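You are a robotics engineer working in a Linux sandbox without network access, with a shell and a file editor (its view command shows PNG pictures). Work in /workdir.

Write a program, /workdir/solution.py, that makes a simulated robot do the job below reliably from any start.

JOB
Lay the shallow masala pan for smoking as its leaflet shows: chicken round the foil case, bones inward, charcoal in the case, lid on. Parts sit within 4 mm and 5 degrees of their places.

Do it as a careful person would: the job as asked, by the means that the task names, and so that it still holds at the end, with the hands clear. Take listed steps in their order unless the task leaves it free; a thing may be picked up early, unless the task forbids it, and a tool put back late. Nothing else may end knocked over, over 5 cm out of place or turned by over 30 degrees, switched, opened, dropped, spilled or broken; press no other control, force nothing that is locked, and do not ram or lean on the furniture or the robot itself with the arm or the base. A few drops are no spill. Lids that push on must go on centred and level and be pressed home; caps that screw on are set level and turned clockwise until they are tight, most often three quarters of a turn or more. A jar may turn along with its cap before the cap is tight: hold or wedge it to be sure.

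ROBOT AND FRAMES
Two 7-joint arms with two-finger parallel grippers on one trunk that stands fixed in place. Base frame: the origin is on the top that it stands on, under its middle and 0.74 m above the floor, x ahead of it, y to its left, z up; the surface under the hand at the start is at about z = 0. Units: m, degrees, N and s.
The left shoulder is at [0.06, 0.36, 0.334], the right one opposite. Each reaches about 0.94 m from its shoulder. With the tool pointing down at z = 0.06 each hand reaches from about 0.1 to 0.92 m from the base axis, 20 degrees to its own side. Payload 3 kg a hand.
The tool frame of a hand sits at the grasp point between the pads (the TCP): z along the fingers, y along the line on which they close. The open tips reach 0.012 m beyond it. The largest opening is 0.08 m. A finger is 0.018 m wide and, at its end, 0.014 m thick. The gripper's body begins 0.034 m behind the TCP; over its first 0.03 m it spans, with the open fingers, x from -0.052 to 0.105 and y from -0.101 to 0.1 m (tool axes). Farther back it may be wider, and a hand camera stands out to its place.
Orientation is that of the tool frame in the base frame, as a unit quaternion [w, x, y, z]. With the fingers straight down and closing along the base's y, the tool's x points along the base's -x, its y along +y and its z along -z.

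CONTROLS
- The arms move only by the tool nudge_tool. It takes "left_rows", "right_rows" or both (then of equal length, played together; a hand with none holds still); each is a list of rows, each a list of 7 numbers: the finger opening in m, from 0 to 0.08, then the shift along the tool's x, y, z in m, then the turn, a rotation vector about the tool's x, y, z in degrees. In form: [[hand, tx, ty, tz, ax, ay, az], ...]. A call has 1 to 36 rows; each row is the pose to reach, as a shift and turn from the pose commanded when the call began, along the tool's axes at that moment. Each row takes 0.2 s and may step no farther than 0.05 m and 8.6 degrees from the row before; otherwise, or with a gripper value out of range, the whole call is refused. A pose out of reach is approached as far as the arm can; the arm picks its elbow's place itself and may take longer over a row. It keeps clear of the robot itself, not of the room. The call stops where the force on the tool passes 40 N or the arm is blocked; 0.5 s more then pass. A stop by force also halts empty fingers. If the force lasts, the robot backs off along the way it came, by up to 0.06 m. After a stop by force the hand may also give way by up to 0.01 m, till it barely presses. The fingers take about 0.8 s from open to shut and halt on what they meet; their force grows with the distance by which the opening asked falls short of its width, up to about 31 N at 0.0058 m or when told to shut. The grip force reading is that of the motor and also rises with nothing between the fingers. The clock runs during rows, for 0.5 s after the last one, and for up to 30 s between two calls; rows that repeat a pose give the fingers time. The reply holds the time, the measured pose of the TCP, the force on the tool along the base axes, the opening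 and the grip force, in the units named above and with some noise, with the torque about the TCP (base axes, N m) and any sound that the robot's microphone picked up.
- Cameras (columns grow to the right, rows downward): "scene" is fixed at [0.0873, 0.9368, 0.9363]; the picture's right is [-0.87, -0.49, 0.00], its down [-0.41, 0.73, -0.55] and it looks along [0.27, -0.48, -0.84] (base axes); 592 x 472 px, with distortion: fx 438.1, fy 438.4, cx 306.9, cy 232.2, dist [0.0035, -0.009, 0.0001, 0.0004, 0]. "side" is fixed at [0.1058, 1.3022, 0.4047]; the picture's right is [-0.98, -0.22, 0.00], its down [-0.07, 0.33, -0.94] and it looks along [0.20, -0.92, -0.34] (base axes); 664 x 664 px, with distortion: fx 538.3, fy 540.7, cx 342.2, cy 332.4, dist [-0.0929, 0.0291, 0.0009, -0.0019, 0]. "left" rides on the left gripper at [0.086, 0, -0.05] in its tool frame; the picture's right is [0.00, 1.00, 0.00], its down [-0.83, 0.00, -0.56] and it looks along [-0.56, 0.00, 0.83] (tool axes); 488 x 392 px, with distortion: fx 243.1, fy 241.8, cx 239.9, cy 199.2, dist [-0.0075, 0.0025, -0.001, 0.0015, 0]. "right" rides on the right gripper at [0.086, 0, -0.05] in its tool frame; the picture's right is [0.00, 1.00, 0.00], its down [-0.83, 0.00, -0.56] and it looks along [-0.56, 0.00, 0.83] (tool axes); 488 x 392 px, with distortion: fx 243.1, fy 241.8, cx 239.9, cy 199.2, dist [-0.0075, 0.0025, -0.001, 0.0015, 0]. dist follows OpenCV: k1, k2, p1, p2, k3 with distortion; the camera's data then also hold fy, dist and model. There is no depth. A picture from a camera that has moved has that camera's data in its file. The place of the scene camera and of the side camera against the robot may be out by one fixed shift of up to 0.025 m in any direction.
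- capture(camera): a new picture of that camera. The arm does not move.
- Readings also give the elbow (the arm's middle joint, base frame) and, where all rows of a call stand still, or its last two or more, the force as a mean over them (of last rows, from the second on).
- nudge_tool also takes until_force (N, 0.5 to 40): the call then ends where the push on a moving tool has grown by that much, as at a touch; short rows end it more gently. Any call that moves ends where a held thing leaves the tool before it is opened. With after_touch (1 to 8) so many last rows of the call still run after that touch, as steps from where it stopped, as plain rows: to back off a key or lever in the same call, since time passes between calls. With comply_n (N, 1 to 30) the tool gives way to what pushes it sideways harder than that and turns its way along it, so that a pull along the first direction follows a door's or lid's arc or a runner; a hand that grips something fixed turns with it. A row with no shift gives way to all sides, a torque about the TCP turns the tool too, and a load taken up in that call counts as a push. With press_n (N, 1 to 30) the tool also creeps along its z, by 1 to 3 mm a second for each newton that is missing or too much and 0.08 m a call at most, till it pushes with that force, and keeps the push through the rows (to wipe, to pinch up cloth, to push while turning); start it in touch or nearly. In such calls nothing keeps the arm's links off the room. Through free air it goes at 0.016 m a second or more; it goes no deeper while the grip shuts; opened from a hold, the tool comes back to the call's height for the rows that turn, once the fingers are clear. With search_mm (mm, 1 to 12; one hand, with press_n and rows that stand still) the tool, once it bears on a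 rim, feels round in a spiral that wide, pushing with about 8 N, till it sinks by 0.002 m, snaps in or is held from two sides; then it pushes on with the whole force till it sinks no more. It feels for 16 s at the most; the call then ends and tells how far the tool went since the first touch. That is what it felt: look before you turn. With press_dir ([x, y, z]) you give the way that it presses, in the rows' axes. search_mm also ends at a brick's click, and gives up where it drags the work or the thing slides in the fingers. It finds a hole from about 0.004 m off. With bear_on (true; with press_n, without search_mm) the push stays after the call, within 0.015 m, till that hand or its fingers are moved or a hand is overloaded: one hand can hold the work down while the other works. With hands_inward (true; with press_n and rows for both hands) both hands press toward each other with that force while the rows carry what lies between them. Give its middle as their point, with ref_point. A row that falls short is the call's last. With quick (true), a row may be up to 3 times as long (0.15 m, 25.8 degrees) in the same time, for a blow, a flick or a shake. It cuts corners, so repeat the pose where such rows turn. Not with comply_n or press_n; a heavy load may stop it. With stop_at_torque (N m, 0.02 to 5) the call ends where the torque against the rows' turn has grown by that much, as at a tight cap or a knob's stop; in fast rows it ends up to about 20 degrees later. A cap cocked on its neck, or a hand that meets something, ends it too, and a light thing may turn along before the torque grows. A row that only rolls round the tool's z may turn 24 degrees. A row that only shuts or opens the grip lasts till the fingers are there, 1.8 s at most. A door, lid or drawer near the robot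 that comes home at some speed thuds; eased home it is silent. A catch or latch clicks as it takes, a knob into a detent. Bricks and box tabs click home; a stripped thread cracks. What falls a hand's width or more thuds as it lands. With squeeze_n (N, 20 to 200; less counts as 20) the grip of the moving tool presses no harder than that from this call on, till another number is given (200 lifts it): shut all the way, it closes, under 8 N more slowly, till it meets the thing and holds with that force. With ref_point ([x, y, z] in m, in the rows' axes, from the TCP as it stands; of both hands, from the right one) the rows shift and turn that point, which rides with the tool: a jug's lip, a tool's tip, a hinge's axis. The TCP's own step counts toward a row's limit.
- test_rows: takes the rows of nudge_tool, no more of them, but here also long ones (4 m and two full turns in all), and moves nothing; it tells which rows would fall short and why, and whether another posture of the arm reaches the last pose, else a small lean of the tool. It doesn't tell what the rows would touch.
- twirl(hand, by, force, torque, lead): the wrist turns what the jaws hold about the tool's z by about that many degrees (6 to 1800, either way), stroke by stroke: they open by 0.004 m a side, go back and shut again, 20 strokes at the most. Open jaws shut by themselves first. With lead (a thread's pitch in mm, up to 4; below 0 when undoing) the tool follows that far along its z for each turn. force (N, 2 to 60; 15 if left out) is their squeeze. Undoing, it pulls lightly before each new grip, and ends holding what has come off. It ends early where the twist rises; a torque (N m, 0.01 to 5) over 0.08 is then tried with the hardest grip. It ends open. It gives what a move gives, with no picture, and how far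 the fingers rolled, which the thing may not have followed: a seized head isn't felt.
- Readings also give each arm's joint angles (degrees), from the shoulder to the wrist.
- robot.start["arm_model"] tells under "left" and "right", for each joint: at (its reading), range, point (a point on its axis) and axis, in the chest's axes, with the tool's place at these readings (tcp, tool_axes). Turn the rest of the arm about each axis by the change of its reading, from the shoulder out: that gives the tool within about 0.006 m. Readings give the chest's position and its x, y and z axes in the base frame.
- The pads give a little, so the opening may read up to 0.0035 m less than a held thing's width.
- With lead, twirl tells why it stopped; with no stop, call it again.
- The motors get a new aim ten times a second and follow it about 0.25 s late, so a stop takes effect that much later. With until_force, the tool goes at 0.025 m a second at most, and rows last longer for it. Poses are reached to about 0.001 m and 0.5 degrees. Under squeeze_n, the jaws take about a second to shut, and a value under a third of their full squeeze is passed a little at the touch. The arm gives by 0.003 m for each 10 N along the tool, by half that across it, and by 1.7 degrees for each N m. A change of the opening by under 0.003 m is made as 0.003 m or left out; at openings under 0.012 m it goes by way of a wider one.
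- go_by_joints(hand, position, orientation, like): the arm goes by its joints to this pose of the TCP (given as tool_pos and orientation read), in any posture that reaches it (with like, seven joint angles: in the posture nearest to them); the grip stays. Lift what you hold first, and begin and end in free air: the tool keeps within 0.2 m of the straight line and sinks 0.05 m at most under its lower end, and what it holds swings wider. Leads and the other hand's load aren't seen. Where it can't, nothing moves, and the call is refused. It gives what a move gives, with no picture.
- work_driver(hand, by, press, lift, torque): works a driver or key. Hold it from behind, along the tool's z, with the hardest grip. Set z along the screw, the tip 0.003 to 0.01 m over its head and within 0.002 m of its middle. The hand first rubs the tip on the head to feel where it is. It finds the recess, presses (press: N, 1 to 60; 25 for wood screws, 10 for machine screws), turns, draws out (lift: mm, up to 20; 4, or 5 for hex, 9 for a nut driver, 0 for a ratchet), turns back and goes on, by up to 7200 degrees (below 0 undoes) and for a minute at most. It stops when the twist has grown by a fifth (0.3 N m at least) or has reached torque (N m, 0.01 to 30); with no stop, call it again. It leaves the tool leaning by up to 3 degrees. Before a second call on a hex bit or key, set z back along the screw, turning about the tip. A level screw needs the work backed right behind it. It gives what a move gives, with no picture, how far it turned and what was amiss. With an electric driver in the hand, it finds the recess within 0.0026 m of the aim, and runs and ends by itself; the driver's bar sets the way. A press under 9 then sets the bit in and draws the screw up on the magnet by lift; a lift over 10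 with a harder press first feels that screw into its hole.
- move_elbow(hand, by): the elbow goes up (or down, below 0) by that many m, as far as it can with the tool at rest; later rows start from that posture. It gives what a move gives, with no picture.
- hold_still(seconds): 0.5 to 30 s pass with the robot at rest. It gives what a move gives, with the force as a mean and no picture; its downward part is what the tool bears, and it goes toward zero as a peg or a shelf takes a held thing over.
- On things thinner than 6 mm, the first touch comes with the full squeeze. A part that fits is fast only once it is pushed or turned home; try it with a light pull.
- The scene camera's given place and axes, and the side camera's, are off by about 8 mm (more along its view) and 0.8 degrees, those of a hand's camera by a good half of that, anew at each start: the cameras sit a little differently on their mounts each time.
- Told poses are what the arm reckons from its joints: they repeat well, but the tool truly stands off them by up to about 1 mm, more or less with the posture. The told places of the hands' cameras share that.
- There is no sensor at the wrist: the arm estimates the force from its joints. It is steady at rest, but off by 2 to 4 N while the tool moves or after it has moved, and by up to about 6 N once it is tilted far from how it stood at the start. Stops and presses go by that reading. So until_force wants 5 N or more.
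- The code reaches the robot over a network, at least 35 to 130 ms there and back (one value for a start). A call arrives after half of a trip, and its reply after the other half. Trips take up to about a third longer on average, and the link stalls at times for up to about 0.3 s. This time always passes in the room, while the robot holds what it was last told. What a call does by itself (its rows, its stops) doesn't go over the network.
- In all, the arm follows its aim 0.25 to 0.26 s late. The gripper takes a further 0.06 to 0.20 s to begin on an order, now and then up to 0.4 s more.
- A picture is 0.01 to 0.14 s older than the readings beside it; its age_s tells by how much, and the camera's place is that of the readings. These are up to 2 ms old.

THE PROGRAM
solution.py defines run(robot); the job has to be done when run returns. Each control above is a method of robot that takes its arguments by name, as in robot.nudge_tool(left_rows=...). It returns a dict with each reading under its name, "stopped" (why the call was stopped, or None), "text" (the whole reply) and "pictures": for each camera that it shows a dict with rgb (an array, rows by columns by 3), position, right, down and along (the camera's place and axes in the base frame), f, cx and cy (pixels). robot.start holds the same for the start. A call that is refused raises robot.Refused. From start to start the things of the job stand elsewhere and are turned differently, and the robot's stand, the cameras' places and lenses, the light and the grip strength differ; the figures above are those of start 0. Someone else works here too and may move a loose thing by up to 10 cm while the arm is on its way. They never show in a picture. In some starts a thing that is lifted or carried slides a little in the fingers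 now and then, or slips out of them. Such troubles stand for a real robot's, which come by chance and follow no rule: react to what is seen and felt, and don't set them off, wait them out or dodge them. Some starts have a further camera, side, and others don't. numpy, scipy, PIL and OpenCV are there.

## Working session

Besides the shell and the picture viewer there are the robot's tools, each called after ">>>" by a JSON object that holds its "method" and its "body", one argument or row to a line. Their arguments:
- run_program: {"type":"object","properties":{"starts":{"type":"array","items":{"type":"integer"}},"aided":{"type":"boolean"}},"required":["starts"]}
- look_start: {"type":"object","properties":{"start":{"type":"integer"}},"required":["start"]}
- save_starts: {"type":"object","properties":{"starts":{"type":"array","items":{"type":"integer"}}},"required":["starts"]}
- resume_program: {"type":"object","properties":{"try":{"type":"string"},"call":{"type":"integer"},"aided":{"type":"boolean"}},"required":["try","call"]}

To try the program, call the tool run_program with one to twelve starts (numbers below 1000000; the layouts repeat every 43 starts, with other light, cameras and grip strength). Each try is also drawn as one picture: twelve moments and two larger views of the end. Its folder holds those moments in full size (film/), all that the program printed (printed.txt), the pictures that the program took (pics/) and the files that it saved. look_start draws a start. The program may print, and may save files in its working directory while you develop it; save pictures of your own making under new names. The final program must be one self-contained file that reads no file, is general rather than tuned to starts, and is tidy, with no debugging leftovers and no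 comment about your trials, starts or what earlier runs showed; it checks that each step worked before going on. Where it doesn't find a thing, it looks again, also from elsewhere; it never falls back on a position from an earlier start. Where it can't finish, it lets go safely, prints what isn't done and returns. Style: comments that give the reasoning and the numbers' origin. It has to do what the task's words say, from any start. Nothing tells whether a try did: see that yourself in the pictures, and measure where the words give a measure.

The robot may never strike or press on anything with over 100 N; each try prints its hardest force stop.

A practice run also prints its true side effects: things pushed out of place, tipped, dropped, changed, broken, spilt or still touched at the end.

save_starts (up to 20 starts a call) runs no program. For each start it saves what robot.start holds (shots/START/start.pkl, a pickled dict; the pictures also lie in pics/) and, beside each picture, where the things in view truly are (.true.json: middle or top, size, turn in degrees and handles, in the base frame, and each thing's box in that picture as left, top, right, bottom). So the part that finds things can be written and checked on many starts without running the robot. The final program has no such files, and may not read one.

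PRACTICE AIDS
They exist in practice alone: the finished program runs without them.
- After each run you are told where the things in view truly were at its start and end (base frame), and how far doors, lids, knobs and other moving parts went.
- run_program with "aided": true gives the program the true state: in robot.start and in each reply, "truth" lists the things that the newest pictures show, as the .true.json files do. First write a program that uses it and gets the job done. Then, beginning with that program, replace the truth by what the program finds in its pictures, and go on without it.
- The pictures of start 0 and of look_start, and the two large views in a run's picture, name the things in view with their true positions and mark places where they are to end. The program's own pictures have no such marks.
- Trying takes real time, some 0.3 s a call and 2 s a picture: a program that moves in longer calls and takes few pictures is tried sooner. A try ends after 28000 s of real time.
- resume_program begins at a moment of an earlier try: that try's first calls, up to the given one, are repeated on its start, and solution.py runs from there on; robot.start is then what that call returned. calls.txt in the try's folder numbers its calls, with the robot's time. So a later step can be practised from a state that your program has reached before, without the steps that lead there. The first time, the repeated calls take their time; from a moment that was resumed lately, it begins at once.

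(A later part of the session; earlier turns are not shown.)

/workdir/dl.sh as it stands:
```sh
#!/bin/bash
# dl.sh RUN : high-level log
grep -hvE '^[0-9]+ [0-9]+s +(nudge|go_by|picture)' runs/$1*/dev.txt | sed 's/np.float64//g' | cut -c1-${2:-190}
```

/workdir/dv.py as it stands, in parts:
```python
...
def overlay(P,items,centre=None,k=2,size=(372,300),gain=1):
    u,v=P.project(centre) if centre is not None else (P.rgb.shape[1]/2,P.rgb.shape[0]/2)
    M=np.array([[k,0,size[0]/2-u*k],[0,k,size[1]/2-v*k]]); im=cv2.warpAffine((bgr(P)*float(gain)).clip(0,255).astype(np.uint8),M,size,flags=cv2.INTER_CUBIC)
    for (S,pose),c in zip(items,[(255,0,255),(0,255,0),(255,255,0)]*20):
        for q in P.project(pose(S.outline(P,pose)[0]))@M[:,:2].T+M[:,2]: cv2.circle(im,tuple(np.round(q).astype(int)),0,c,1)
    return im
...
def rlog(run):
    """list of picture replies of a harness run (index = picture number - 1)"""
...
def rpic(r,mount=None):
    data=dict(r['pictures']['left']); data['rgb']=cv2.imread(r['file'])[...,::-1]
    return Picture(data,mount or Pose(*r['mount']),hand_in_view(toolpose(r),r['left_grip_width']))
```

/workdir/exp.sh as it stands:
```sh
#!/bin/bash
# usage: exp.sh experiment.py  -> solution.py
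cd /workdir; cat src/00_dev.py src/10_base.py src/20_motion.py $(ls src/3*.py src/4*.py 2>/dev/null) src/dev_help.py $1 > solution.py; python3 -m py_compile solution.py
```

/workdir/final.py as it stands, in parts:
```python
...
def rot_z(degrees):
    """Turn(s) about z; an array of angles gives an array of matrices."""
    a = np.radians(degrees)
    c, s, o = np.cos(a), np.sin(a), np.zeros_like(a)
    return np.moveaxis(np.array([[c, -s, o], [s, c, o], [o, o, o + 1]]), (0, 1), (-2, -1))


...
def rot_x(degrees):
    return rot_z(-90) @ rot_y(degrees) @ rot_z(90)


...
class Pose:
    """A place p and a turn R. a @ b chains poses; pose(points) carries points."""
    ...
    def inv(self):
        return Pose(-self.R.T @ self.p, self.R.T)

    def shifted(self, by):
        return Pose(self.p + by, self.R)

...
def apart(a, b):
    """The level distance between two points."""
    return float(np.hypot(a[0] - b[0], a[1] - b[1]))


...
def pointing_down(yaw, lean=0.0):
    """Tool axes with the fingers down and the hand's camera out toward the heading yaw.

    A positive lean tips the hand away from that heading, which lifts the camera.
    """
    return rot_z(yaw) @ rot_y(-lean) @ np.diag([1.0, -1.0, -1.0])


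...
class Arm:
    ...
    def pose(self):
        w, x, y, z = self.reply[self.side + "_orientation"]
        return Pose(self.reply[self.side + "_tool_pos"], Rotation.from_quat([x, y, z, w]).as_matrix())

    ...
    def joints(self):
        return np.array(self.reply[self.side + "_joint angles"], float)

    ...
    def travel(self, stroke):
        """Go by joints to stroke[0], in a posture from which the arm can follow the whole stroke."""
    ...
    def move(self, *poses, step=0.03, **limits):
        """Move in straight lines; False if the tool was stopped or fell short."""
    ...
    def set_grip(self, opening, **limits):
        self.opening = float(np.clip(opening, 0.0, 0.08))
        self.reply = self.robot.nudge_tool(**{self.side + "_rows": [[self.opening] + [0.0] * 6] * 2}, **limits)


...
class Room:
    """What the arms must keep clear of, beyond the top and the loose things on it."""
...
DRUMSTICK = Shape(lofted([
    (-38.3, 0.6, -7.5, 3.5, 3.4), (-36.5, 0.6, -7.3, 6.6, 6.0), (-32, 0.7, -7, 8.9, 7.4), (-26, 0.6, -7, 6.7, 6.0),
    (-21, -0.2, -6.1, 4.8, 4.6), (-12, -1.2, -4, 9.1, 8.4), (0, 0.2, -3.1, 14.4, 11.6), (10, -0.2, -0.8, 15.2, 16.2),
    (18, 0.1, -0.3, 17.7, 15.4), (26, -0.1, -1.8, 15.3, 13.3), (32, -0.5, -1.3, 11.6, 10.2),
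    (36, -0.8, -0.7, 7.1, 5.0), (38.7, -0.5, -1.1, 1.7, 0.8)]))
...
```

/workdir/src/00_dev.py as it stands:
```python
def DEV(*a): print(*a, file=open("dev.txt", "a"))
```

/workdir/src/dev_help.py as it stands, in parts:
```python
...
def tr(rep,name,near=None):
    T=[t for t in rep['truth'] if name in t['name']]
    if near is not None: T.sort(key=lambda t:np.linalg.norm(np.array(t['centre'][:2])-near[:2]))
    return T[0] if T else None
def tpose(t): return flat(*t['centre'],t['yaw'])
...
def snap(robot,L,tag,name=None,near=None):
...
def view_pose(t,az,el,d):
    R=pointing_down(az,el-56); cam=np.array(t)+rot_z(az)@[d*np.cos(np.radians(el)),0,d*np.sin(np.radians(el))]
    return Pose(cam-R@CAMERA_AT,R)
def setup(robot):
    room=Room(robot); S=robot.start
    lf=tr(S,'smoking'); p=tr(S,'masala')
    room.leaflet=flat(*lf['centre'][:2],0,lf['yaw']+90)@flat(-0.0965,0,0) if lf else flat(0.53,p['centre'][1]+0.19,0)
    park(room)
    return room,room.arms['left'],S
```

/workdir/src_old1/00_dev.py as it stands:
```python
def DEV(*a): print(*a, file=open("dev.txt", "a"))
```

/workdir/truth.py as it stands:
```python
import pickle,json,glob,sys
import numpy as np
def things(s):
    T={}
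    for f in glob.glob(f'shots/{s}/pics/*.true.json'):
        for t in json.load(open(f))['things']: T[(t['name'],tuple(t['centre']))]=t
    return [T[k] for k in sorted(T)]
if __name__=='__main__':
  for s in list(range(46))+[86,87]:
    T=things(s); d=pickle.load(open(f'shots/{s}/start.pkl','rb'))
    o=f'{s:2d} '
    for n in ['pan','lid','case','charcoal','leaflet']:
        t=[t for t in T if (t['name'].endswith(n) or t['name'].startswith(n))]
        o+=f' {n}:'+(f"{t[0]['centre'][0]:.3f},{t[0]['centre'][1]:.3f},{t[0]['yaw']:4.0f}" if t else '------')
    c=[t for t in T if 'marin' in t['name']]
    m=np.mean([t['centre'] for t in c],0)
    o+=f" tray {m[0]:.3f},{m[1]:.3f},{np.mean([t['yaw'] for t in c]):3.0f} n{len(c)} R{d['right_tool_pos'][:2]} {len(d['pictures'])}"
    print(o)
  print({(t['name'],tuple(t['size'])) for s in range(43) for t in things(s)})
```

View /workdir/v/a.png

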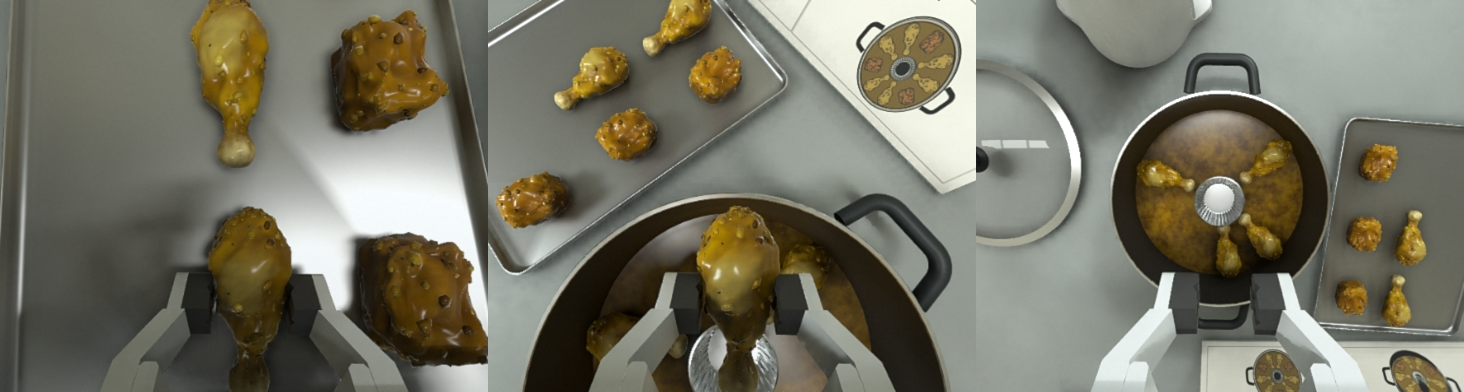

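```bash
cd /workdir && ./dl.sh 030_start5 170 | awk '$1>=62' | head -40; echo; awk '($1>=136 && $1<=146)' runs/030_start14/dev.txt | cut -c1-330; cat > q1.py <<'EOF'
from dv import *
L=rlog('030_start14'); ims=[]
for i,r in enumerate(L):
    if r and r['call']>143:
        t=tr(r,'drumstick',np.array([0.468,0.515]))
        if t and apart(t['centre'],(0.468,0.515))<0.02:
            P=rpic(r); d=np.linalg.norm(P.pose.p-t['centre']); print(i,r['call'],round(d,2),t['centre'],t['yaw'],t['tilt'],t['foot_top_z'])
            if d<0.36 and len(ims)<4: ims.append(overlay(P,[(DRUMSTICK,tpose(t))],t['centre'],3))
cv2.imwrite('v/a.png',np.hstack(ims))
EOF
python3 q1.py
```

```text
63 84s   confirm charcoal True [0.91, 0.84] [0.5583 0.3621 0.0121] yaw 145.0 tilt 92 ERR -1.7 -0.9 yaw -1.0 (true z 0.0120 tilt 92)
63 84s  FIND tray
67 103s   confirm tray True [1.24, 1.25] [0.3182 0.7514 0.    ] yaw -8.4 tilt 0 ERR 2.2 6.4 yaw 89.6 (true z 0.0060 tilt 0)
67 103s   spot drumstick [0.2309 0.8274 0.0195] yaw -12.5 tilt 0 ERR -0.1 -0.6 yaw -0.5 (true z 0.0190 tilt 0)
67 103s   spot drumstick [0.2209 0.7607 0.0195] yaw -12.5 tilt 0 ERR -0.1 -0.3 yaw -0.5 (true z 0.0190 tilt 0)
67 103s   spot drumstick [0.317  0.7468 0.0195] yaw -8.4 tilt 0 ERR -1.0 0.8 yaw -0.4 (true z 0.0190 tilt 0)
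67 103s   spot drumstick [0.3269 0.8134 0.0195] yaw -8.6 tilt 0 ERR -1.1 -0.6 yaw -0.6 (true z 0.0190 tilt 0)
67 103s   spot drumstick [0.4133 0.7324 0.0195] yaw -3.5 tilt 0 ERR -1.7 0.4 yaw 0.5 (true z 0.0190 tilt 0)
67 103s   spot drumstick [0.4232 0.7994 0.0195] yaw -4.1 tilt 0 ERR -1.8 0.4 yaw -0.1 (true z 0.0190 tilt 0)
67 103s   spot chunk [0.2109 0.6942 0.0201] yaw -12.5 tilt 0 ERR 0.9 1.2 yaw -0.5 (true z 0.0200 tilt 0)
67 103s   spot chunk [0.3074 0.68   0.0201] yaw -8.7 tilt 0 ERR 0.4 1.0 yaw -0.7 (true z 0.0200 tilt 0)
67 103s   spot chunk [0.4036 0.6658 0.0201] yaw -3.5 tilt 0 ERR -0.4 0.8 yaw 0.5 (true z 0.0200 tilt 0)
67 103s SURVEYED mount [-4.2  2.9 -3.1] [0.17 0.14 0.11] pan [0.3243 0.451  0.    ] yaw 3.3 tilt 0 ERR 0.3 -0.0 yaw 0.3 (true z 0.0380 tilt 0) leaflets [array([ 0.54, -0.
67 103s LAY foil case
67 103s  TAKE foil case [0.595 0.244 0.   ] yaw 135 lean 20 width 0.062 cost 2
75 124s   see foil case [1.26] [0.5947 0.245  0.    ] yaw 0.0 tilt 0 ERR -1.3 0.0 yaw 0.0 (true z 0.0150 tilt 0)
77 126s   see foil case [0.64] [0.5948 0.2451 0.    ] yaw 0.0 tilt 0 ERR -70.2 -13.9 yaw 0.0 (true z 0.0150 tilt 0)
80 133s   !! take the fingers closed to 0.000 m, not 0.062 match 0.64
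80 133s   !! advance the fingers closed to 0.000 m, not 0.062 match 0.64
82 136s  FIND foil case
89 142s   confirm foil case True [1.44, 1.28] [0.6657 0.2575 0.    ] yaw 0.0 tilt 0 ERR -1.3 -0.5 yaw 0.0 (true z 0.0150 tilt 0)
89 142s   !! advance there is no way to take hold of it match 1.28
89 142s  FIND foil case
109 165s   confirm foil case False [0.62, 0.63] [ 0.454 -0.199  0.   ] yaw 0.0 tilt 0 ERR -213.0 -457.0 yaw 0.0 (true z 0.0150 tilt 0)
112 167s   confirm foil case False [0.59, 0.4] [ 0.3831 -0.1174  0.    ] yaw 0.0 tilt 0 ERR -283.9 -375.4 yaw 0.0 (true z 0.0150 tilt 0)
120 174s   confirm foil case False [0.54, 0.39] [ 0.3755 -0.1315  0.    ] yaw 0.0 tilt 0 ERR -291.5 -389.5 yaw 0.0 (true z 0.0150 tilt 0)
123 176s   confirm foil case False [0.6, 0.44] [ 0.3766 -0.0545  0.    ] yaw 0.0 tilt 0 ERR -290.4 -312.5 yaw 0.0 (true z 0.0150 tilt 0)
132 187s   confirm foil case False [0.35, 0.3] [0.497 0.757 0.004] yaw 0.0 tilt 0 ERR -170.0 499.0 yaw 0.0 (true z 0.0150 tilt 0)
140 194s   confirm foil case False [0.29, 0.3] [0.4629 0.4516 0.008 ] yaw 0.0 tilt 0 ERR -204.1 193.6 yaw 0.0 (true z 0.0150 tilt 0)
148 203s   confirm foil case False [0.15, 0.65] [0.6366 0.3368 0.    ] yaw 0.0 tilt 0 ERR -30.4 78.8 yaw 0.0 (true z 0.0150 tilt 0)
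151 206s   confirm foil case False [0.23, 0.28] [0.4566 0.4757 0.    ] yaw 0.0 tilt 0 ERR -210.4 217.7 yaw 0.0 (true z 0.0150 tilt 0)
162 217s   confirm foil case False [0.18, 0.2] [0.1888 0.46   0.    ] yaw 0.0 tilt 0 ERR -478.2 202.0 yaw 0.0 (true z 0.0150 tilt 0)
181 240s   confirm foil case False [0.33, 0.4] [0.1876 0.4331 0.    ] yaw 0.0 tilt 0 ERR -479.4 175.1 yaw 0.0 (true z 0.0150 tilt 0)
192 251s   confirm foil case False [0.56, 0.38] [ 0.3693 -0.0641  0.    ] yaw 0.0 tilt 0 ERR -297.7 -322.1 yaw 0.0 (true z 0.0150 tilt 0)
195 253s   confirm foil case False [0.7, 0.47] [ 0.4466 -0.061   0.    ] yaw 0.0 tilt 0 ERR -220.4 -319.0 yaw 0.0 (true z 0.0150 tilt 0)
201 258s   confirm foil case False [0.71, 0.61] [ 0.3863 -0.0626  0.    ] yaw 0.0 tilt 0 ERR -280.7 -320.6 yaw 0.0 (true z 0.0150 tilt 0)
204 260s   confirm foil case False [0.7, 0.55] [ 0.318  -0.0624  0.    ] yaw 0.0 tilt 0 ERR -349.0 -320.4 yaw 0.0 (true z 0.0150 tilt 0)
226 290s   confirm foil case False [0.6, 0.4] [ 0.3694 -0.1941  0.    ] yaw 0.0 tilt 0 ERR -297.6 -452.1 yaw 0.0 (true z 0.0150 tilt 0)
229 292s   confirm foil case False [0.54, 0.4] [ 0.4449 -0.12    0.    ] yaw 0.0 tilt 0 ERR -222.1 -378.0 yaw 0.0 (true z 0.0150 tilt 0)
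235 297s   confirm foil case False [0.63, 0.67] [ 0.3875 -0.1969  0.    ] yaw 0.0 tilt 0 ERR -279.5 -454.9 yaw 0.0 (true z 0.0150 tilt 0)

136 196s       nudge [0.2993, 0.812, 0.0638] [68, -32, -137, 135, 67, 20, 42] [0.4, -1.2, 2.1] 0.0444   
137 198s       nudge [0.3004, 0.8122, 0.0239] [69, -41, -137, 132, 68, 15, 37] [-0.4, -0.6, 2.0] 0.0444  {'until_force': 9} 
138 200s       nudge [0.3003, 0.8118, 0.0253] [68, -40, -137, 132, 68, 16, 37] [0.4, -2.9, 6.6] 0.0283   
139 200s    picture 28 take
140 201s       nudge [0.2996, 0.8116, 0.1241] [67, -20, -135, 138, 66, 27, 50] [0.8, -1.3, 0.1] 0.0276   
140 201s  SET drumstick pan [-0.049  0.058  0.024] 130
141 203s       go_by [0.4388, 0.6966, 0.158] [66, -25, -116, 137, 37, 35, 42] [0.8, -1.1, 0.0] 0.0276   
142 204s       go_by [0.5072, 0.5681, 0.1989] [68, -27, -102, 136, 12, 44, 32] [0.1, -0.7, -0.2] 0.0276   
143 206s       go_by [0.5252, 0.5031, 0.2275] [68, -28, -91, 136, -4, 48, 25] [-0.1, -1.3, 0.1] 0.0101 STOPPED stopped (left hand): the held thing left the tool; the commanded pose is now the measured one  
143 206s   !! set_down it has slipped out of the fingers match 1.08
143 206s   !! advance it has slipped out of the fingers match 1.08
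144 207s       nudge [0.525, 0.5045, 0.2267] [68, -28, -91, 136, -4, 48, 25] [1.6, -0.9, 0.0] 0.0196   
144 207s  FIND drumstick
144 207s  FIND tray
145 208s       go_by [0.4339, 0.6295, 0.225] [54, -25, -90, 132, -21, 62, 0] [0.9, -2.3, -0.3] 0.0196   
146 210s       go_by [0.3024, 0.7476, 0.2443] [40, -22, -88, 130, -40, 76, -25] [0.6, -2.3, 0.5] 0.0196   
29 148 0.44 [0.468, 0.515, 0.015] -109.0 0 [0.0, 0.031]
30 151 0.48 [0.468, 0.515, 0.015] -109.0 0 [0.0, 0.031]
31 154 0.54 [0.468, 0.515, 0.015] -109.0 0 [0.0, 0.031]
32 159 0.64 [0.468, 0.515, 0.015] -109.0 0 [0.0, 0.031]
33 163 0.57 [0.468, 0.515, 0.015] -109.0 0 [0.0, 0.031]
34 169 0.82 [0.468, 0.515, 0.015] -109.0 0 [0.0, 0.031]
35 175 0.44 [0.468, 0.515, 0.015] -109.0 0 [0.0, 0.031]
36 178 0.54 [0.468, 0.515, 0.015] -109.0 0 [0.0, 0.031]
37 182 0.37 [0.468, 0.515, 0.015] -109.0 0 [0.0, 0.031]
38 186 0.2 [0.468, 0.515, 0.015] -109.0 0 [0.0, 0.031]
39 190 0.25 [0.468, 0.515, 0.015] -109.0 0 [0.0, 0.031]
40 194 0.37 [0.468, 0.515, 0.015] -109.0 0 [0.0, 0.031]
41 198 0.21 [0.468, 0.515, 0.015] -109.0 0 [0.0, 0.031]
42 201 0.19 [0.468, 0.515, 0.015] -109.0 0 [0.0, 0.031]
43 205 0.46 [0.468, 0.515, 0.015] -109.0 0 [0.0, 0.031]
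44 212 0.27 [0.468, 0.515, 0.015] -109.0 0 [0.0, 0.031]
45 215 0.27 [0.468, 0.515, 0.015] -109.0 0 [0.0, 0.031]
46 222 0.3 [0.468, 0.515, 0.015] -109.0 0 [0.0, 0.031]
47 226 0.21 [0.468, 0.515, 0.015] -109.0 0 [0.0, 0.031]
48 229 0.22 [0.468, 0.515, 0.015] -109.0 0 [0.0, 0.031]
49 233 0.41 [0.468, 0.515, 0.015] -109.0 0 [0.0, 0.031]
50 237 0.26 [0.468, 0.515, 0.015] -109.0 0 [0.0, 0.031]
51 245 0.27 [0.468, 0.515, 0.015] -109.0 0 [0.0, 0.031]
52 252 0.56 [0.468, 0.515, 0.015] -109.0 0 [0.0, 0.031]
53 256 0.67 [0.468, 0.515, 0.015] -109.0 0 [0.0, 0.031]
54 259 0.62 [0.468, 0.515, 0.015] -109.0 0 [0.0, 0.031]
55 262 0.62 [0.468, 0.515, 0.015] -109.0 0 [0.0, 0.031]
56 265 0.63 [0.468, 0.515, 0.015] -109.0 0 [0.0, 0.031]
57 268 0.74 [0.468, 0.515, 0.015] -109.0 0 [0.0, 0.031]
58 275 0.41 [0.468, 0.515, 0.015] -109.0 0 [0.0, 0.031]
59 279 0.39 [0.468, 0.515, 0.015] -109.0 0 [0.0, 0.031]
60 283 0.35 [0.468, 0.515, 0.015] -109.0 0 [0.0, 0.031]
61 287 0.5 [0.468, 0.515, 0.015] -109.0 0 [0.0, 0.031]
62 291 0.54 [0.468, 0.515, 0.015] -109.0 0 [0.0, 0.031]
63 300 0.78 [0.468, 0.515, 0.015] -109.0 0 [0.0, 0.031]
64 305 0.63 [0.468, 0.515, 0.015] -109.0 0 [0.0, 0.031]
65 308 0.76 [0.468, 0.515, 0.015] -109.0 0 [0.0, 0.031]
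66 311 0.82 [0.468, 0.515, 0.015] -109.0 0 [0.0, 0.031]
67 314 0.77 [0.468, 0.515, 0.015] -109.0 0 [0.0, 0.031]
68 317 0.71 [0.468, 0.515, 0.015] -109.0 0 [0.0, 0.031]
```

View /workdir/v/a.png

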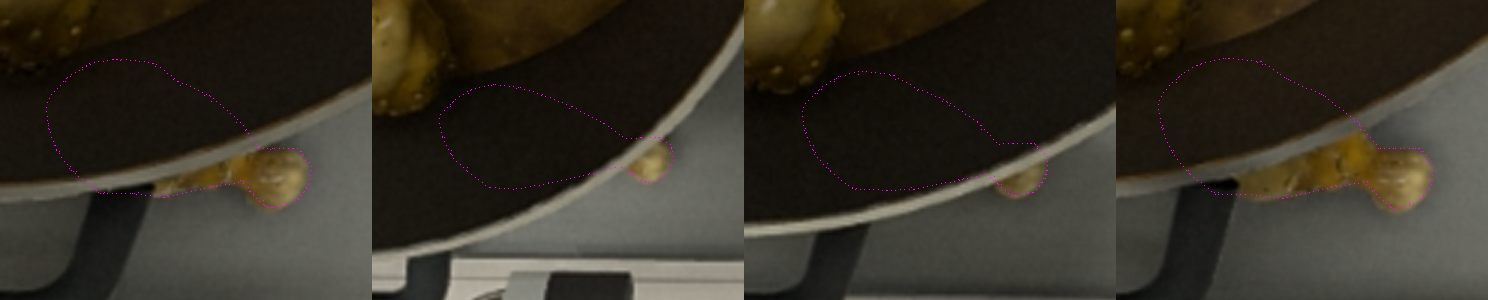

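```bash
cd /workdir && ls -d runs/02[5-9]* runs/030* | tr '\n' ' '; echo; for d in runs/02[5-9]* runs/030*; do [ -f $d/dev.txt ] && echo "$d sets $(grep -c ' SET ' $d/dev.txt) slips $(grep -c 'set_down it has slipped' $d/dev.txt) $(grep -c 'take it has slipped' $d/dev.txt)"; done; grep -l "left the tool" runs/*/printed.txt runs/*/dev.txt 2>/dev/null; cat holds.py
```

```text
runs/025_start21 runs/026_start172 runs/026_start176 runs/026_start179 runs/026_start187 runs/026_start189 runs/026_start201 runs/026_start204 runs/026_start205 runs/026_start208 runs/026_start212 runs/027_start11 runs/028_start11 runs/028_start3 runs/029_start11 runs/030_start11 runs/030_start14 runs/030_start29 runs/030_start5 
runs/027_start11 sets 1 slips 0 0
runs/028_start11 sets 16 slips 0 0
runs/028_start3 sets 14 slips 0 0
runs/029_start11 sets 0 slips 0 0
runs/030_start11 sets 17 slips 1 0
runs/030_start14 sets 3 slips 1 0
runs/030_start29 sets 0 slips 0 0
runs/030_start5 sets 0 slips 0 0
runs/011_start1/printed.txt
runs/030_start14/dev.txt
from dv import *
import re,sys
def cycles(run):
  L=rlog(run); txt=open(glob.glob(f'runs/{run}/dev.txt')[0]).read().replace('np.float64','').split('\n')
  seen={}
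  for l in txt:
    m=re.match(r'(\d+) \S+ +see ([a-z ]+) \[(.*?)\] \[(.*?)\] yaw (\S+)',l)
    if m: seen[int(m[1])]=(m[2],flat(*map(float,m[4].split()),float(m[5])),float(m[3].split(',')[0]))
  for k in range(3,len(L)-3):
    if [r['tag'] for r in L[k-2:k+4]]==['take']*3+['set_down']*3 and L[k+1]['left_grasp_force']>5 and L[k+2]['left_grasp_force']<5 and L[k]['call'] in seen and L[k+3]['call'] in seen:
        name=seen[L[k]['call']][0]; key={'foil case':'case','chunk':'thigh'}.get(name,name)
        rel=[l for l in txt if l.startswith('%d '%(L[k+1]['call']+3)) and 'nudge' in l]
        G=toolpose(L[k]); Rl=Pose(eval(re.search(r'\[[^]]*\]',rel[0]).group()),toolpose(L[k+1]).R)
        lv=lambda T:flat(*T.p,T.yaw)
        t=lambda r,T:tpose(tr(r,key,T.p))
        yield dict(name=name,call=L[k]['call'],k=k,L=L,G=G,R=Rl,lean=np.degrees(np.arcsin(G.R[2,0])),
           tb=err(lv(G),t(L[k-1],G)),ts=err(lv(G),t(L[k],G)),to=err(lv(toolpose(L[k+1])),t(L[k+1],toolpose(L[k+1]))),ta=err(lv(Rl),t(L[k+3],Rl)),
           sh=err(lv(G),seen[L[k-2]['call']][1]),sb=err(lv(G),seen[L[k-1]['call']][1]),ss=err(lv(G),seen[L[k]['call']][1]),sa=err(lv(Rl),seen[L[k+3]['call']][1]),tilt=tr(L[k+1],key,toolpose(L[k+1]).p)['tilt'],w=L[k]['left_grip_width'])
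if __name__=='__main__':
  C=[c for pat in sys.argv[1:] for d in sorted(glob.glob(f'runs/{pat}*')) for c in cycles(d[5:])]
  for name in ('drumstick','chunk','foil case','charcoal'):
    S=[c for c in C if c['name']==name and (c['lean']>30 and c['lean']<45 or name in('foil case',) or name=='charcoal' and c['lean']<5)]
    if not S: continue
    print(name,len(S),'tilts',[c['tilt'] for c in S][:30])
    for key,lab in (('tb','true before'),('ts','true shut'),('to','true over'),('ta','true after'),('sh','seen hover'),('sb','seen low'),('ss','seen shut'),('sa','seen after')):
        A=np.array([c[key] for c in S]); print('  %-12s'%lab,A.mean(0).round(1),'+-',A.std(0).round(1))
    for a,b in (('ta','tb'),('ta','sh'),('ta','sb'),('ta','ss'),('sa','sb'),('ta','sa')):
        A=np.array([c[a]-c[b] for c in S]); print('  %s-%s'%(a,b),A.mean(0).round(1),'+-',A.std(0).round(1))
```

```bash
cd /workdir && grep -nE "^22[0-9] " runs/030_start11/calls.txt; cat > x1.py <<'EOF'
def work(robot):
    room=Room(robot); L=room.arms['left']; L.opening=0
    def rep(tag):
        r=robot.capture(camera='left'); t=tr(r,'drumstick',L.pose.p)
        print(tag,(L.pose.p*1000).round(1),L.joints.round(),L.reply['left_ft_force'],L.width,(L.pose.inv()(t['centre'])*1000).round(1),t['tilt'],L.reply['stopped'],file=open('o.txt','a'))
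    R=L.aim.R; rep('start'); top=L.aim
    for z in (0.1,0.08,0.0675):
        L.move(Pose([0.347,0.519,z],R),step=0.01,until_force=9); rep('slow')
    for z in (0.055,0.045,0.0355):
        L.move(Pose([0.3483,0.5205,z],R),step=0.01,until_force=9); rep('slow')
    for k in range(3):
        L.move(Pose([0.347,0.519,0.0675],R),top,step=0.01); rep('up')
        L.move(Pose([0.347,0.519,0.0675],R),Pose([0.3483,0.5205,0.0355],R)); rep('fast')
EOF
./exp.sh x1.py
```

```text
220:220 282.0 s go_by_joints
221:221 283.6 s go_by_joints
222:222 285.2 s go_by_joints
223:223 286.7 s go_by_joints
224:224 288.3 s go_by_joints
225:225 289.0 s nudge_tool
226:226 289.1 s test_rows
227:227 289.1 s capture
228:228 291.0 s nudge_tool
229:229 292.9 s nudge_tool
```

>>> {"method": "resume_program", "body": {
  "try": "030_start11",
  "call": 227,
  "aided": true
}}

```text
start 11: the program ran to its end; ended at 309 s after 25 calls; force stops 0; side effects: dum chicken is still touched; picture: runs/035_start11/film.png
truly, at the start (base frame, m): shallow masala pan middle [0.3, 0.464, 0.038], turned -1.0 degrees; marinated drumstick middle [0.263, 0.807, 0.019], turned -8.0 degrees; marinated drumstick middle [0.259, 0.739, 0.019], turned -8.0 degrees; marinated thigh chunk middle [0.253, 0.671, 0.02], turned -8.0 degrees; marinated drumstick middle [0.361, 0.8, 0.019], turned -4.0 degrees; marinated drumstick middle [0.356, 0.732, 0.019], turned -4.0 degrees; marinated thigh chunk middle [0.351, 0.664, 0.02], turned -4.0 degrees; marinated drumstick middle [0.459, 0.793, 0.019], turned 0.0 degrees; marinated drumstick middle [0.454, 0.725, 0.019], turned 0.0 degrees; marinated thigh chunk middle [0.449, 0.657, 0.02], turned 0.0 degrees; pleated foil case middle [0.556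, 0.354, 0.015], turned 68.0 degrees; charcoal chunk middle [0.659, 0.229, 0.012], turned 151.0 degrees; domed pan lid middle [0.249, 0.154, 0.029], turned 163.0 degrees; green tikka cube middle [0.446, -0.055, 0.026], turned -83.0 degrees; orange tikka cube middle [0.378, -0.055, 0.026], turned -97.0 degrees; green tikka cube middle [0.446, -0.125, 0.026], turned -97.0 degrees
truly, at the end (base frame, m): shallow masala pan middle [0.3, 0.464, 0.038], turned -1.0 degrees; marinated drumstick middle [0.373, 0.475, 0.023], turned 10.0 degrees; marinated drumstick middle [0.351, 0.52, 0.027], turned 55.0 degrees; marinated thigh chunk middle [0.253, 0.671, 0.02], turned -8.0 degrees; marinated drumstick middle [0.252, 0.524, 0.023], turned 131.0 degrees; marinated drumstick middle [0.356, 0.732, 0.019], turned -4.0 degrees; marinated thigh chunk middle [0.351, 0.664, 0.02], turned -4.0 degrees; marinated drumstick middle [0.271, 0.395, 0.023], turned -109.0 degrees; marinated drumstick middle [0.454, 0.725, 0.019], turned 0.0 degrees; marinated thigh chunk middle [0.449, 0.657, 0.02], turned 0.0 degrees; pleated foil case middle [0.301, 0.465, 0.023], turned 157.0 degrees; charcoal chunk middle [0.659, 0.229, 0.012], turned 151.0 degrees; domed pan lid middle [0.249, 0.154, 0.029], turned 163.0 degrees; steel chicken tray middle [0.355, 0.731, 0.006], turned -94.0 degrees; smoking leaflet middle [0.629, 0.65, 0.133], turned -90.0 degrees; three-armed handle middle [0.337, -0.66, 0.016], turned -90.0 degrees
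truly, parts that move: light switch rocker turns from -7 (shut) to 7 (open) degrees: 7 at the start, 7 to 7 on the way, 7 at the end
```

```bash
cd /workdir && cat runs/035*/o.txt | tr -s ' ' | cut -c1-220
```

```text
start [345.4 516.5 127. ] [ -78. -16. 57. 166. -154. 15. 4.] [0.4, 2.1, 0.6] 0.0294 [-2.7 0.8 3. ] 3 None
slow [346.6 518.3 100.8] [ -84. -7. 60. 166. -151. 24. -4.] [-0.5, 0.5, 0.5] 0.0271 [-4.9 2. 7.4] 18 None
slow [346.2 518.4 80.5] [ -86. 2. 59. 167. -149. 32. -11.] [-0.4, 1.5, 0.3] 0.0271 [-4.6 2.4 7.3] 18 None
slow [346.5 518.6 67.7] [ -89. 8. 60. 167. -149. 37. -16.] [-0.4, 2.4, 1.0] 0.0271 [-5. 2.3 7.2] 18 None
slow [347. 520.2 55. ] [ -88. 14. 56. 166. -150. 41. -19.] [-0.3, 1.2, 0.4] 0.0271 [-4.7 2.4 7.9] 18 None
slow [348.3 519.8 45.3] [ -87. 17. 54. 166. -151. 44. -21.] [0.6, 2.3, 1.0] 0.0271 [-4.2 1.9 7.4] 18 None
slow [347.9 519.7 35.9] [ -86. 21. 51. 166. -152. 47. -22.] [-0.2, 1.9, 0.1] 0.0271 [-4.3 2.1 8.1] 18 None
up [344.8 516.4 127.2] [ -81. -18. 61. 166. -156. 15. 7.] [-0.9, 0.8, 0.4] 0.0271 [-4.2 2.7 7.3] 18 None
fast [347.8 519.5 36.2] [ -91. 23. 55. 166. -152. 49. -25.] [0.6, 0.9, -0.6] 0.0271 [-4.3 2.7 7.2] 18 None
up [345.2 516.2 127.9] [ -84. -20. 65. 165. -158. 14. 12.] [-0.7, 1.1, 0.6] 0.0271 [-4.7 2.2 7.7] 18 None
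fast [348.2 520.1 36.3] [ -96. 26. 58. 166. -152. 50. -28.] [-0.1, 1.5, 1.2] 0.0271 [-4.3 2.2 7.3] 18 None
up [344.7 516.4 127.9] [ -85. -20. 67. 165. -159. 13. 14.] [-0.7, 0.7, 1.2] 0.0271 [-4.6 2.7 7.8] 18 None
fast [348.2 520.1 35.9] [ -94. 25. 57. 166. -152. 50. -27.] [0.4, 1.8, 1.0] 0.0271 [-4.7 2.2 7.8] 18 None
```

```bash
cd /workdir && cat > x2.py <<'EOF'
def work(robot):
    room,L,S=setup(robot); out=open('o.txt','a',buffering=1)
    rng=np.random.default_rng(int(tr(S,'masala')['centre'][0]*1e4))
    big=[(np.array(t['centre'][:2]),0.17 if any(k in t['name'] for k in('masala','tray','lid')) else 0.04) for t in S['truth']]
    G=[np.array([x,y]) for x in np.arange(0.35,0.52,0.01) for y in np.arange(0.05,0.4,0.01)]
    spot=max(G,key=lambda g:min(np.linalg.norm(g-c)-r for c,r in big)); print('spot',spot,file=out)
    for name in ('drumstick','thigh'):
        t=tr(S,name,np.array([0.45,0.6]))
        for k in range(16):
            c=np.array(t['centre']); 
            yaws=[t['yaw'],t['yaw']+180]
            p=c+rot_z(t['yaw'])@[0.008*(name=='drumstick'),0,0]; p[2]=max(c[2],0.016)
            tools=[Pose(p,pointing_down(y)) for y in yaws]
            strokes=[[T.shifted([0,0,0.1]),T] for T in tools]
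            st=min(strokes,key=L.effort)
            try:
                L.set_grip(0.065); L.travel(st); L.move(st[1],step=0.02); L.set_grip(0,squeeze_n=20); L.move(st[0])
                R=pointing_down(180+rng.uniform(-40,40)); roll=rng.choice([0,40,-40,60,-60]); h=rng.uniform(0.14,0.2)
                T=Pose([*spot,h],R); L.travel([T]); L.move(Pose(T.p,R@rot_x(roll))); L.set_grip(0.07); L.move(T.shifted([0,0,0.03]))
                r=snap(robot,L,'%s %d a'%(name,k)); t=tr(r,name,spot)
                print(name,'roll',roll,'h %.2f'%h,'->',(np.array(t['centre'][:2])-spot).round(3),t['centre'][2],t['yaw'],'tilt',t['tilt'],t['foot_top_z'],file=out)
                if t['tilt']>3:
                    for az in (140,220):
                        L.travel([view_pose(t['centre'],az,65,0.2)]); snap(robot,L,'%s %d %d'%(name,k,az))
                if apart(t['centre'],spot)>0.15: break
            except Failed as e: print('failed',e,file=out); break
        # put it back out of the way
        try:
            c=np.array(t['centre']); st=min(([Pose(c+[0,0,0.1],pointing_down(y)),Pose([*c[:2],0.016],pointing_down(y))] for y in (t['yaw'],t['yaw']+180)),key=L.effort)
            L.set_grip(0.065); L.travel(st); L.move(st[1],step=0.02); L.set_grip(0); L.move(st[0]); L.travel([Pose([*tr(S,'masala')['centre'][:2],0.13],pointing_down(180))]); L.set_grip(0.07)
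        except Failed as e: print('failed',e,file=out)
EOF
./exp.sh x2.py
```

```text
(no output)
```

>>> {"method": "run_program", "body": {
  "starts": [11,3],
  "aided": true
}}

```text
start 11: the program ran to its end; ended at 216 s after 160 calls; force stops 7, the hardest at 67 N; side effects: none; picture: runs/036_start11/film.png
truly, at the start (base frame, m): shallow masala pan middle [0.3, 0.464, 0.038], turned -1.0 degrees; marinated drumstick middle [0.263, 0.807, 0.019], turned -8.0 degrees; marinated drumstick middle [0.259, 0.739, 0.019], turned -8.0 degrees; marinated thigh chunk middle [0.253, 0.671, 0.02], turned -8.0 degrees; marinated drumstick middle [0.361, 0.8, 0.019], turned -4.0 degrees; marinated drumstick middle [0.356, 0.732, 0.019], turned -4.0 degrees; marinated thigh chunk middle [0.351, 0.664, 0.02], turned -4.0 degrees; marinated drumstick middle [0.459, 0.793, 0.019], turned 0.0 degrees; marinated drumstick middle [0.454, 0.725, 0.019], turned 0.0 degrees; marinated thigh chunk middle [0.449, 0.657, 0.02], turned 0.0 degrees; pleated foil case middle [0.556, 0.354, 0.015], turned 68.0 degrees; charcoal chunk middle [0.659, 0.229, 0.012], turned 151.0 degrees; domed pan lid middle [0.249, 0.154, 0.029], turned 163.0 degrees; green tikka cube middle [0.446, -0.055, 0.026], turned -83.0 degrees; orange tikka cube middle [0.378, -0.055, 0.026], turned -97.0 degrees; green tikka cube middle [0.446, -0.125, 0.026], turned -97.0 degrees
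truly, at the end (base frame, m): shallow masala pan middle [0.3, 0.464, 0.038], turned -1.0 degrees; marinated drumstick middle [0.257, 0.811, 0.019], turned -6.0 degrees; marinated drumstick middle [0.255, 0.743, 0.019], turned -6.0 degrees; marinated thigh chunk middle [0.252, 0.676, 0.02], turned -6.0 degrees; marinated drumstick middle [0.356, 0.807, 0.019], turned -3.0 degrees; marinated drumstick middle [0.353, 0.74, 0.019], turned -2.0 degrees; marinated thigh chunk middle [0.35, 0.672, 0.02], turned -2.0 degrees; marinated drumstick middle [0.455, 0.802, 0.019], turned 1.0 degrees; marinated drumstick middle [0.49, 0.118, 0.011], turned 56.0 degrees; marinated thigh chunk middle [0.522, 0.07, 0.014], turned -143.0 degrees; pleated foil case middle [0.556, 0.354, 0.015], turned 68.0 degrees; charcoal chunk middle [0.659, 0.229, 0.012], turned 151.0 degrees; domed pan lid middle [0.339, 0.172, 0.029], turned 163.0 degrees; green tikka cube middle [0.445, -0.064, 0.026], turned -84.0 degrees; orange tikka cube middle [0.378, -0.055, 0.026], turned -97.0 degrees; green tikka cube middle [0.445, -0.125, 0.026], turned -97.0 degrees
truly, parts that move: light switch rocker turns from -7 (shut) to 7 (open) degrees: 7 at the start, 7 to 7 on the way, 7 at the end

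start 3: the program ran to its end; ended at 65 s after 49 calls; force stops 0; side effects: none; picture: runs/036_start3/film.png
truly, at the start (base frame, m): shallow masala pan middle [0.337, 0.447, 0.038], turned -3.0 degrees; marinated drumstick middle [0.199, 0.806, 0.019], turned 1.0 degrees; marinated drumstick middle [0.205, 0.738, 0.019], turned 1.0 degrees; marinated thigh chunk middle [0.21, 0.671, 0.02], turned 1.0 degrees; marinated drumstick middle [0.296, 0.815, 0.019], turned 5.0 degrees; marinated drumstick middle [0.302, 0.747, 0.019], turned 5.0 degrees; marinated thigh chunk middle [0.307, 0.679, 0.02], turned 5.0 degrees; marinated drumstick middle [0.394, 0.823, 0.019], turned 9.0 degrees; marinated drumstick middle [0.4, 0.755, 0.019], turned 9.0 degrees; marinated thigh chunk middle [0.405, 0.687, 0.02], turned 9.0 degrees; pleated foil case middle [0.52, 0.174, 0.015], turned 23.0 degrees; charcoal chunk middle [0.399, 0.226, 0.012], turned -118.0 degrees; domed pan lid middle [0.215, 0.14, 0.029], turned -178.0 degrees; green tikka cube middle [0.446, -0.055, 0.026], turned -83.0 degrees; orange tikka cube middle [0.378, -0.055, 0.026], turned -97.0 degrees; green tikka cube middle [0.446, -0.125, 0.026], turned -97.0 degrees
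truly, at the end (base frame, m): shallow masala pan middle [0.337, 0.447, 0.038], turned -3.0 degrees; marinated drumstick middle [0.191, 0.809, 0.019], turned 3.0 degrees; marinated drumstick middle [0.2, 0.742, 0.019], turned 3.0 degrees; marinated thigh chunk middle [0.208, 0.675, 0.02], turned 4.0 degrees; marinated drumstick middle [0.289, 0.822, 0.019], turned 7.0 degrees; marinated drumstick middle [0.297, 0.755, 0.019], turned 7.0 degrees; marinated thigh chunk middle [0.305, 0.687, 0.02], turned 7.0 degrees; marinated drumstick middle [0.388, 0.832, 0.019], turned 10.0 degrees; marinated drumstick middle [0.608, 0.132, 0.015], turned -144.0 degrees; marinated thigh chunk middle [0.509, 0.066, 0.016], turned -171.0 degrees; pleated foil case middle [0.52, 0.174, 0.015], turned 23.0 degrees; charcoal chunk middle [0.399, 0.226, 0.012], turned -118.0 degrees; domed pan lid middle [0.215, 0.14, 0.029], turned -178.0 degrees; green tikka cube middle [0.446, -0.055, 0.026], turned -83.0 degrees; orange tikka cube middle [0.378, -0.055, 0.026], turned -97.0 degrees; green tikka cube middle [0.446, -0.125, 0.026], turned -97.0 degrees
truly, parts that move: light switch rocker turns from -7 (shut) to 7 (open) degrees: 7 at the start, 7 to 7 on the way, 7 at the end
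```

```bash
cd /workdir && cat runs/036*/o.txt | tr -s ' ' | cut -c1-120
```

```text
spot [0.52 0.08]
drumstick roll 40 h 0.17 -> [-0.085 -0.077] 0.015 3.0 tilt 0 [0.0, 0.031]
drumstick roll 40 h 0.16 -> [-0.085 -0.077] 0.015 3.0 tilt 0 [0.0, 0.031]
drumstick roll 40 h 0.19 -> [-0.085 -0.077] 0.015 3.0 tilt 0 [0.0, 0.031]
drumstick roll 60 h 0.17 -> [-0.085 -0.077] 0.015 3.0 tilt 0 [0.0, 0.031]
drumstick roll -60 h 0.14 -> [-0.085 -0.077] 0.015 3.0 tilt 0 [0.0, 0.031]
drumstick roll -60 h 0.15 -> [-0.085 -0.077] 0.015 3.0 tilt 0 [0.0, 0.031]
drumstick roll -40 h 0.19 -> [-0.03 0.038] 0.011 57.0 tilt 156 [-0.02, 0.042]
failed the left arm finds no way to [0.494 0.125 0.016]
failed the left arm finds no way to [0.49 0.118 0.016]
thigh roll 0 h 0.17 -> [-0.004 -0.004] 0.014 -142.0 tilt 161 [-0.01, 0.038]
thigh roll -60 h 0.15 -> [ 0.002 -0.01 ] 0.014 -143.0 tilt 161 [-0.01, 0.038]
failed the left arm finds no way to [0.516 0.075 0.132]
failed the left arm finds no way to [0.522 0.07 0.016]
spot [0.52 0.05]
drumstick roll -40 h 0.17 -> [0.088 0.082] 0.015 -144.0 tilt 87 [-0.009, 0.038]
failed the left arm finds no way to [0.602 0.137 0.133]
failed the left arm finds no way to [0.608 0.132 0.016]
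thigh roll 0 h 0.15 -> [-0.011 0.016] 0.016 -171.0 tilt 151 [-0.009, 0.041]
failed the left arm finds no way to [0.509 0.066 0.016]
failed the left arm finds no way to [0.509 0.066 0.016]
```

```bash
cd /workdir && cat d11.py fake.py dry.py; grep SURVEYED runs/030_start5/dev.txt | cut -c120-; awk '($1>=82 && $1<=96)' runs/030_start5/dev.txt | cut -c1-130
```

```text
from dv import *
from truth import things
from fake import Fake
def cook(s,pan=None):
    c=Cook(Fake(s)); R=c.room.arms['right']; q,cost=R.options([PARKED]); R.reply=dict(R.reply); R.reply['right_joint angles']=q[cost.argmin()]
    T=things(s); g=lambda k:[t for t in T if k in t['name']]; S=c.scene
    p=g('masala')[0]; S.pan.pose=flat(*(pan or p['centre'][:2]),0,(p['yaw']+90)%180-90)
    c.room.leaflets=[flat(0.53,p['centre'][1]+0.19,0)]
    for th,t in zip(S.chicken,g('drumstick')+g('thigh')): th.pose=tpose(t)
    m=np.mean([t.pose.p for t in S.chicken],0); S.tray.pose=flat(m[0],m[1],0,S.chicken[0].pose.yaw)
    S.lid.pose=tpose(g('lid')[0]).at_height(0); S.case.pose=tpose(g('case')[0]).at_height(0); S.charcoal.pose=flat(*g('charcoal')[0]['centre'][:2],0,g('charcoal')[0]['yaw'])@Charcoal.rests[0]
    return c
if __name__=='__main__':
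 for s,pan in ((1,None),(18,None),(17,None),(33,None),(29,None),(1,[0.24,0.42])):
  c=cook(s,pan); print(s,c.scene.pan.pose.p)
  for lean in (35,42,45):
    print('  ',lean,[int(min(999,min(c.arm.effort(st) for st in c.strokes(c.scene.pan.pose@p@Pose([-0.004,0,0.004],pointing_down(0,lean)))))) for K,p in STEPS[1:-1]],
      'tray',[int(min(999,c.arm.effort(c.strokes(t.pose@Pose([-0.004,0,0.004],pointing_down(0,lean)))[0]))) for t in c.scene.chicken])
import pickle,json,glob,numpy as np
class Fake:
    class Refused(Exception): pass
    def __init__(s,n): s.start=pickle.load(open(f'shots/{n}/start.pkl','rb'))
from d11 import *
import time
def dry(s,c=None):
    c=c or cook(s); S=c.scene; out=[]
    def approach(t,g,onward=()): c._g=g; w=t.pose@g.pose; out.append('%s[%d/%.0f c%.0f]'%(t.name[:3],round(np.degrees(np.arcsin(w.R[2,0]))),g.pose.p[0]*1000,c.cost(t,g,t.pose))); return [w]*3
    def set_down(t,b,p):
        t.pose=b.pose@p; out[-1]+='>%s%.0f'%('' if b is S.pan else 'TRAY',c.cost(t,c._g,t.pose) if t is not S.lid else 0)
    c.approach=approach; c.take=lambda *a:None; c.set_down=set_down; c.inspect=lambda:None; c.let_go=lambda:None
    def nofind(t): raise Failed('setback')
    S.find=nofind; S.survey=lambda:None; c.arm.move=lambda *a,**k:True; c.arm.set_grip=lambda *a,**k:None; c.room.arms['right'].travel=lambda *a:None
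    t0=time.time()
    try: c.work()
    except Failed as e: out.append('FAILED '+str(e))
    print(s,'%.0fs'%(time.time()-t0),' '.join(out),flush=True)
if __name__=='__main__':
  for s in eval(sys.argv[1]): dry(s)
 (true z 0.0380 tilt 0) leaflets [array([ 0.54, -0.38,  0.  ]), array([0.54, 0.65, 0.  ])]
82 136s       nudge [0.5942, 0.2451, 0.1299] [33, 26, -19, 114, -2, 59, -29] [-0.7, 1.3, 1.0] 0.01   
82 136s  FIND foil case
83 138s       go_by [0.5945, 0.2439, 0.2447] [40, 11, -22, 119, -22, 60, -60] [-1.3, -0.1, 0.0] 0.01   
84 138s       nudge [0.5953, 0.2446, 0.244] [40, 11, -22, 119, -21, 60, -60] [-0.8, 0.6, 1.0] 0.01   
85 138s    picture 16 find
86 140s       go_by [0.611, 0.2415, 0.1912] [36, 17, -23, 118, -3, 52, -30] [-0.9, -0.6, 1.5] 0.01   
87 142s       go_by [0.6354, 0.2579, 0.1488] [33, 23, -24, 118, 14, 43, 0] [-1.6, 2.0, 0.3] 0.01   
88 142s       nudge [0.6355, 0.2573, 0.1483] [33, 24, -24, 118, 14, 44, 0] [-1.0, 1.5, 0.6] 0.01   
89 142s    picture 17 find/confirm
89 142s   confirm foil case True [1.44, 1.28] [0.6657 0.2575 0.    ] yaw 0.0 tilt 0 ERR -1.3 -0.5 yaw 0.0 (true z 0.0150 tilt 0)
89 142s   !! advance there is no way to take hold of it match 1.28
89 142s  FIND foil case
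90 145s       go_by [0.6125, 0.2384, 0.2795] [34, 12, -24, 111, 10, 68, 4] [-1.9, 1.3, -0.3] 0.01   
91 146s       go_by [0.5532, 0.2535, 0.415] [34, 0, -23, 104, 4, 91, 8] [-1.2, 1.1, 0.1] 0.01   
92 147s       go_by [0.4612, 0.2997, 0.5412] [32, -12, -22, 97, 0, 115, 12] [-0.3, 1.6, 0.7] 0.01   
93 148s       nudge [0.4612, 0.2996, 0.5412] [32, -11, -22, 97, 0, 116, 12] [0.3, 1.8, 0.0] 0.01   
94 148s    picture 18 find/overviews
95 150s       go_by [0.5023, 0.4966, 0.497] [21, -4, -35, 95, -5, 108, -14] [-1.6, 1.4, 0.6] 0.01   
96 151s       go_by [0.4405, 0.7002, 0.4716] [7, 3, -45, 93, -11, 101, -39] [-0.9, 1.7, 0.4] 0.01   
```

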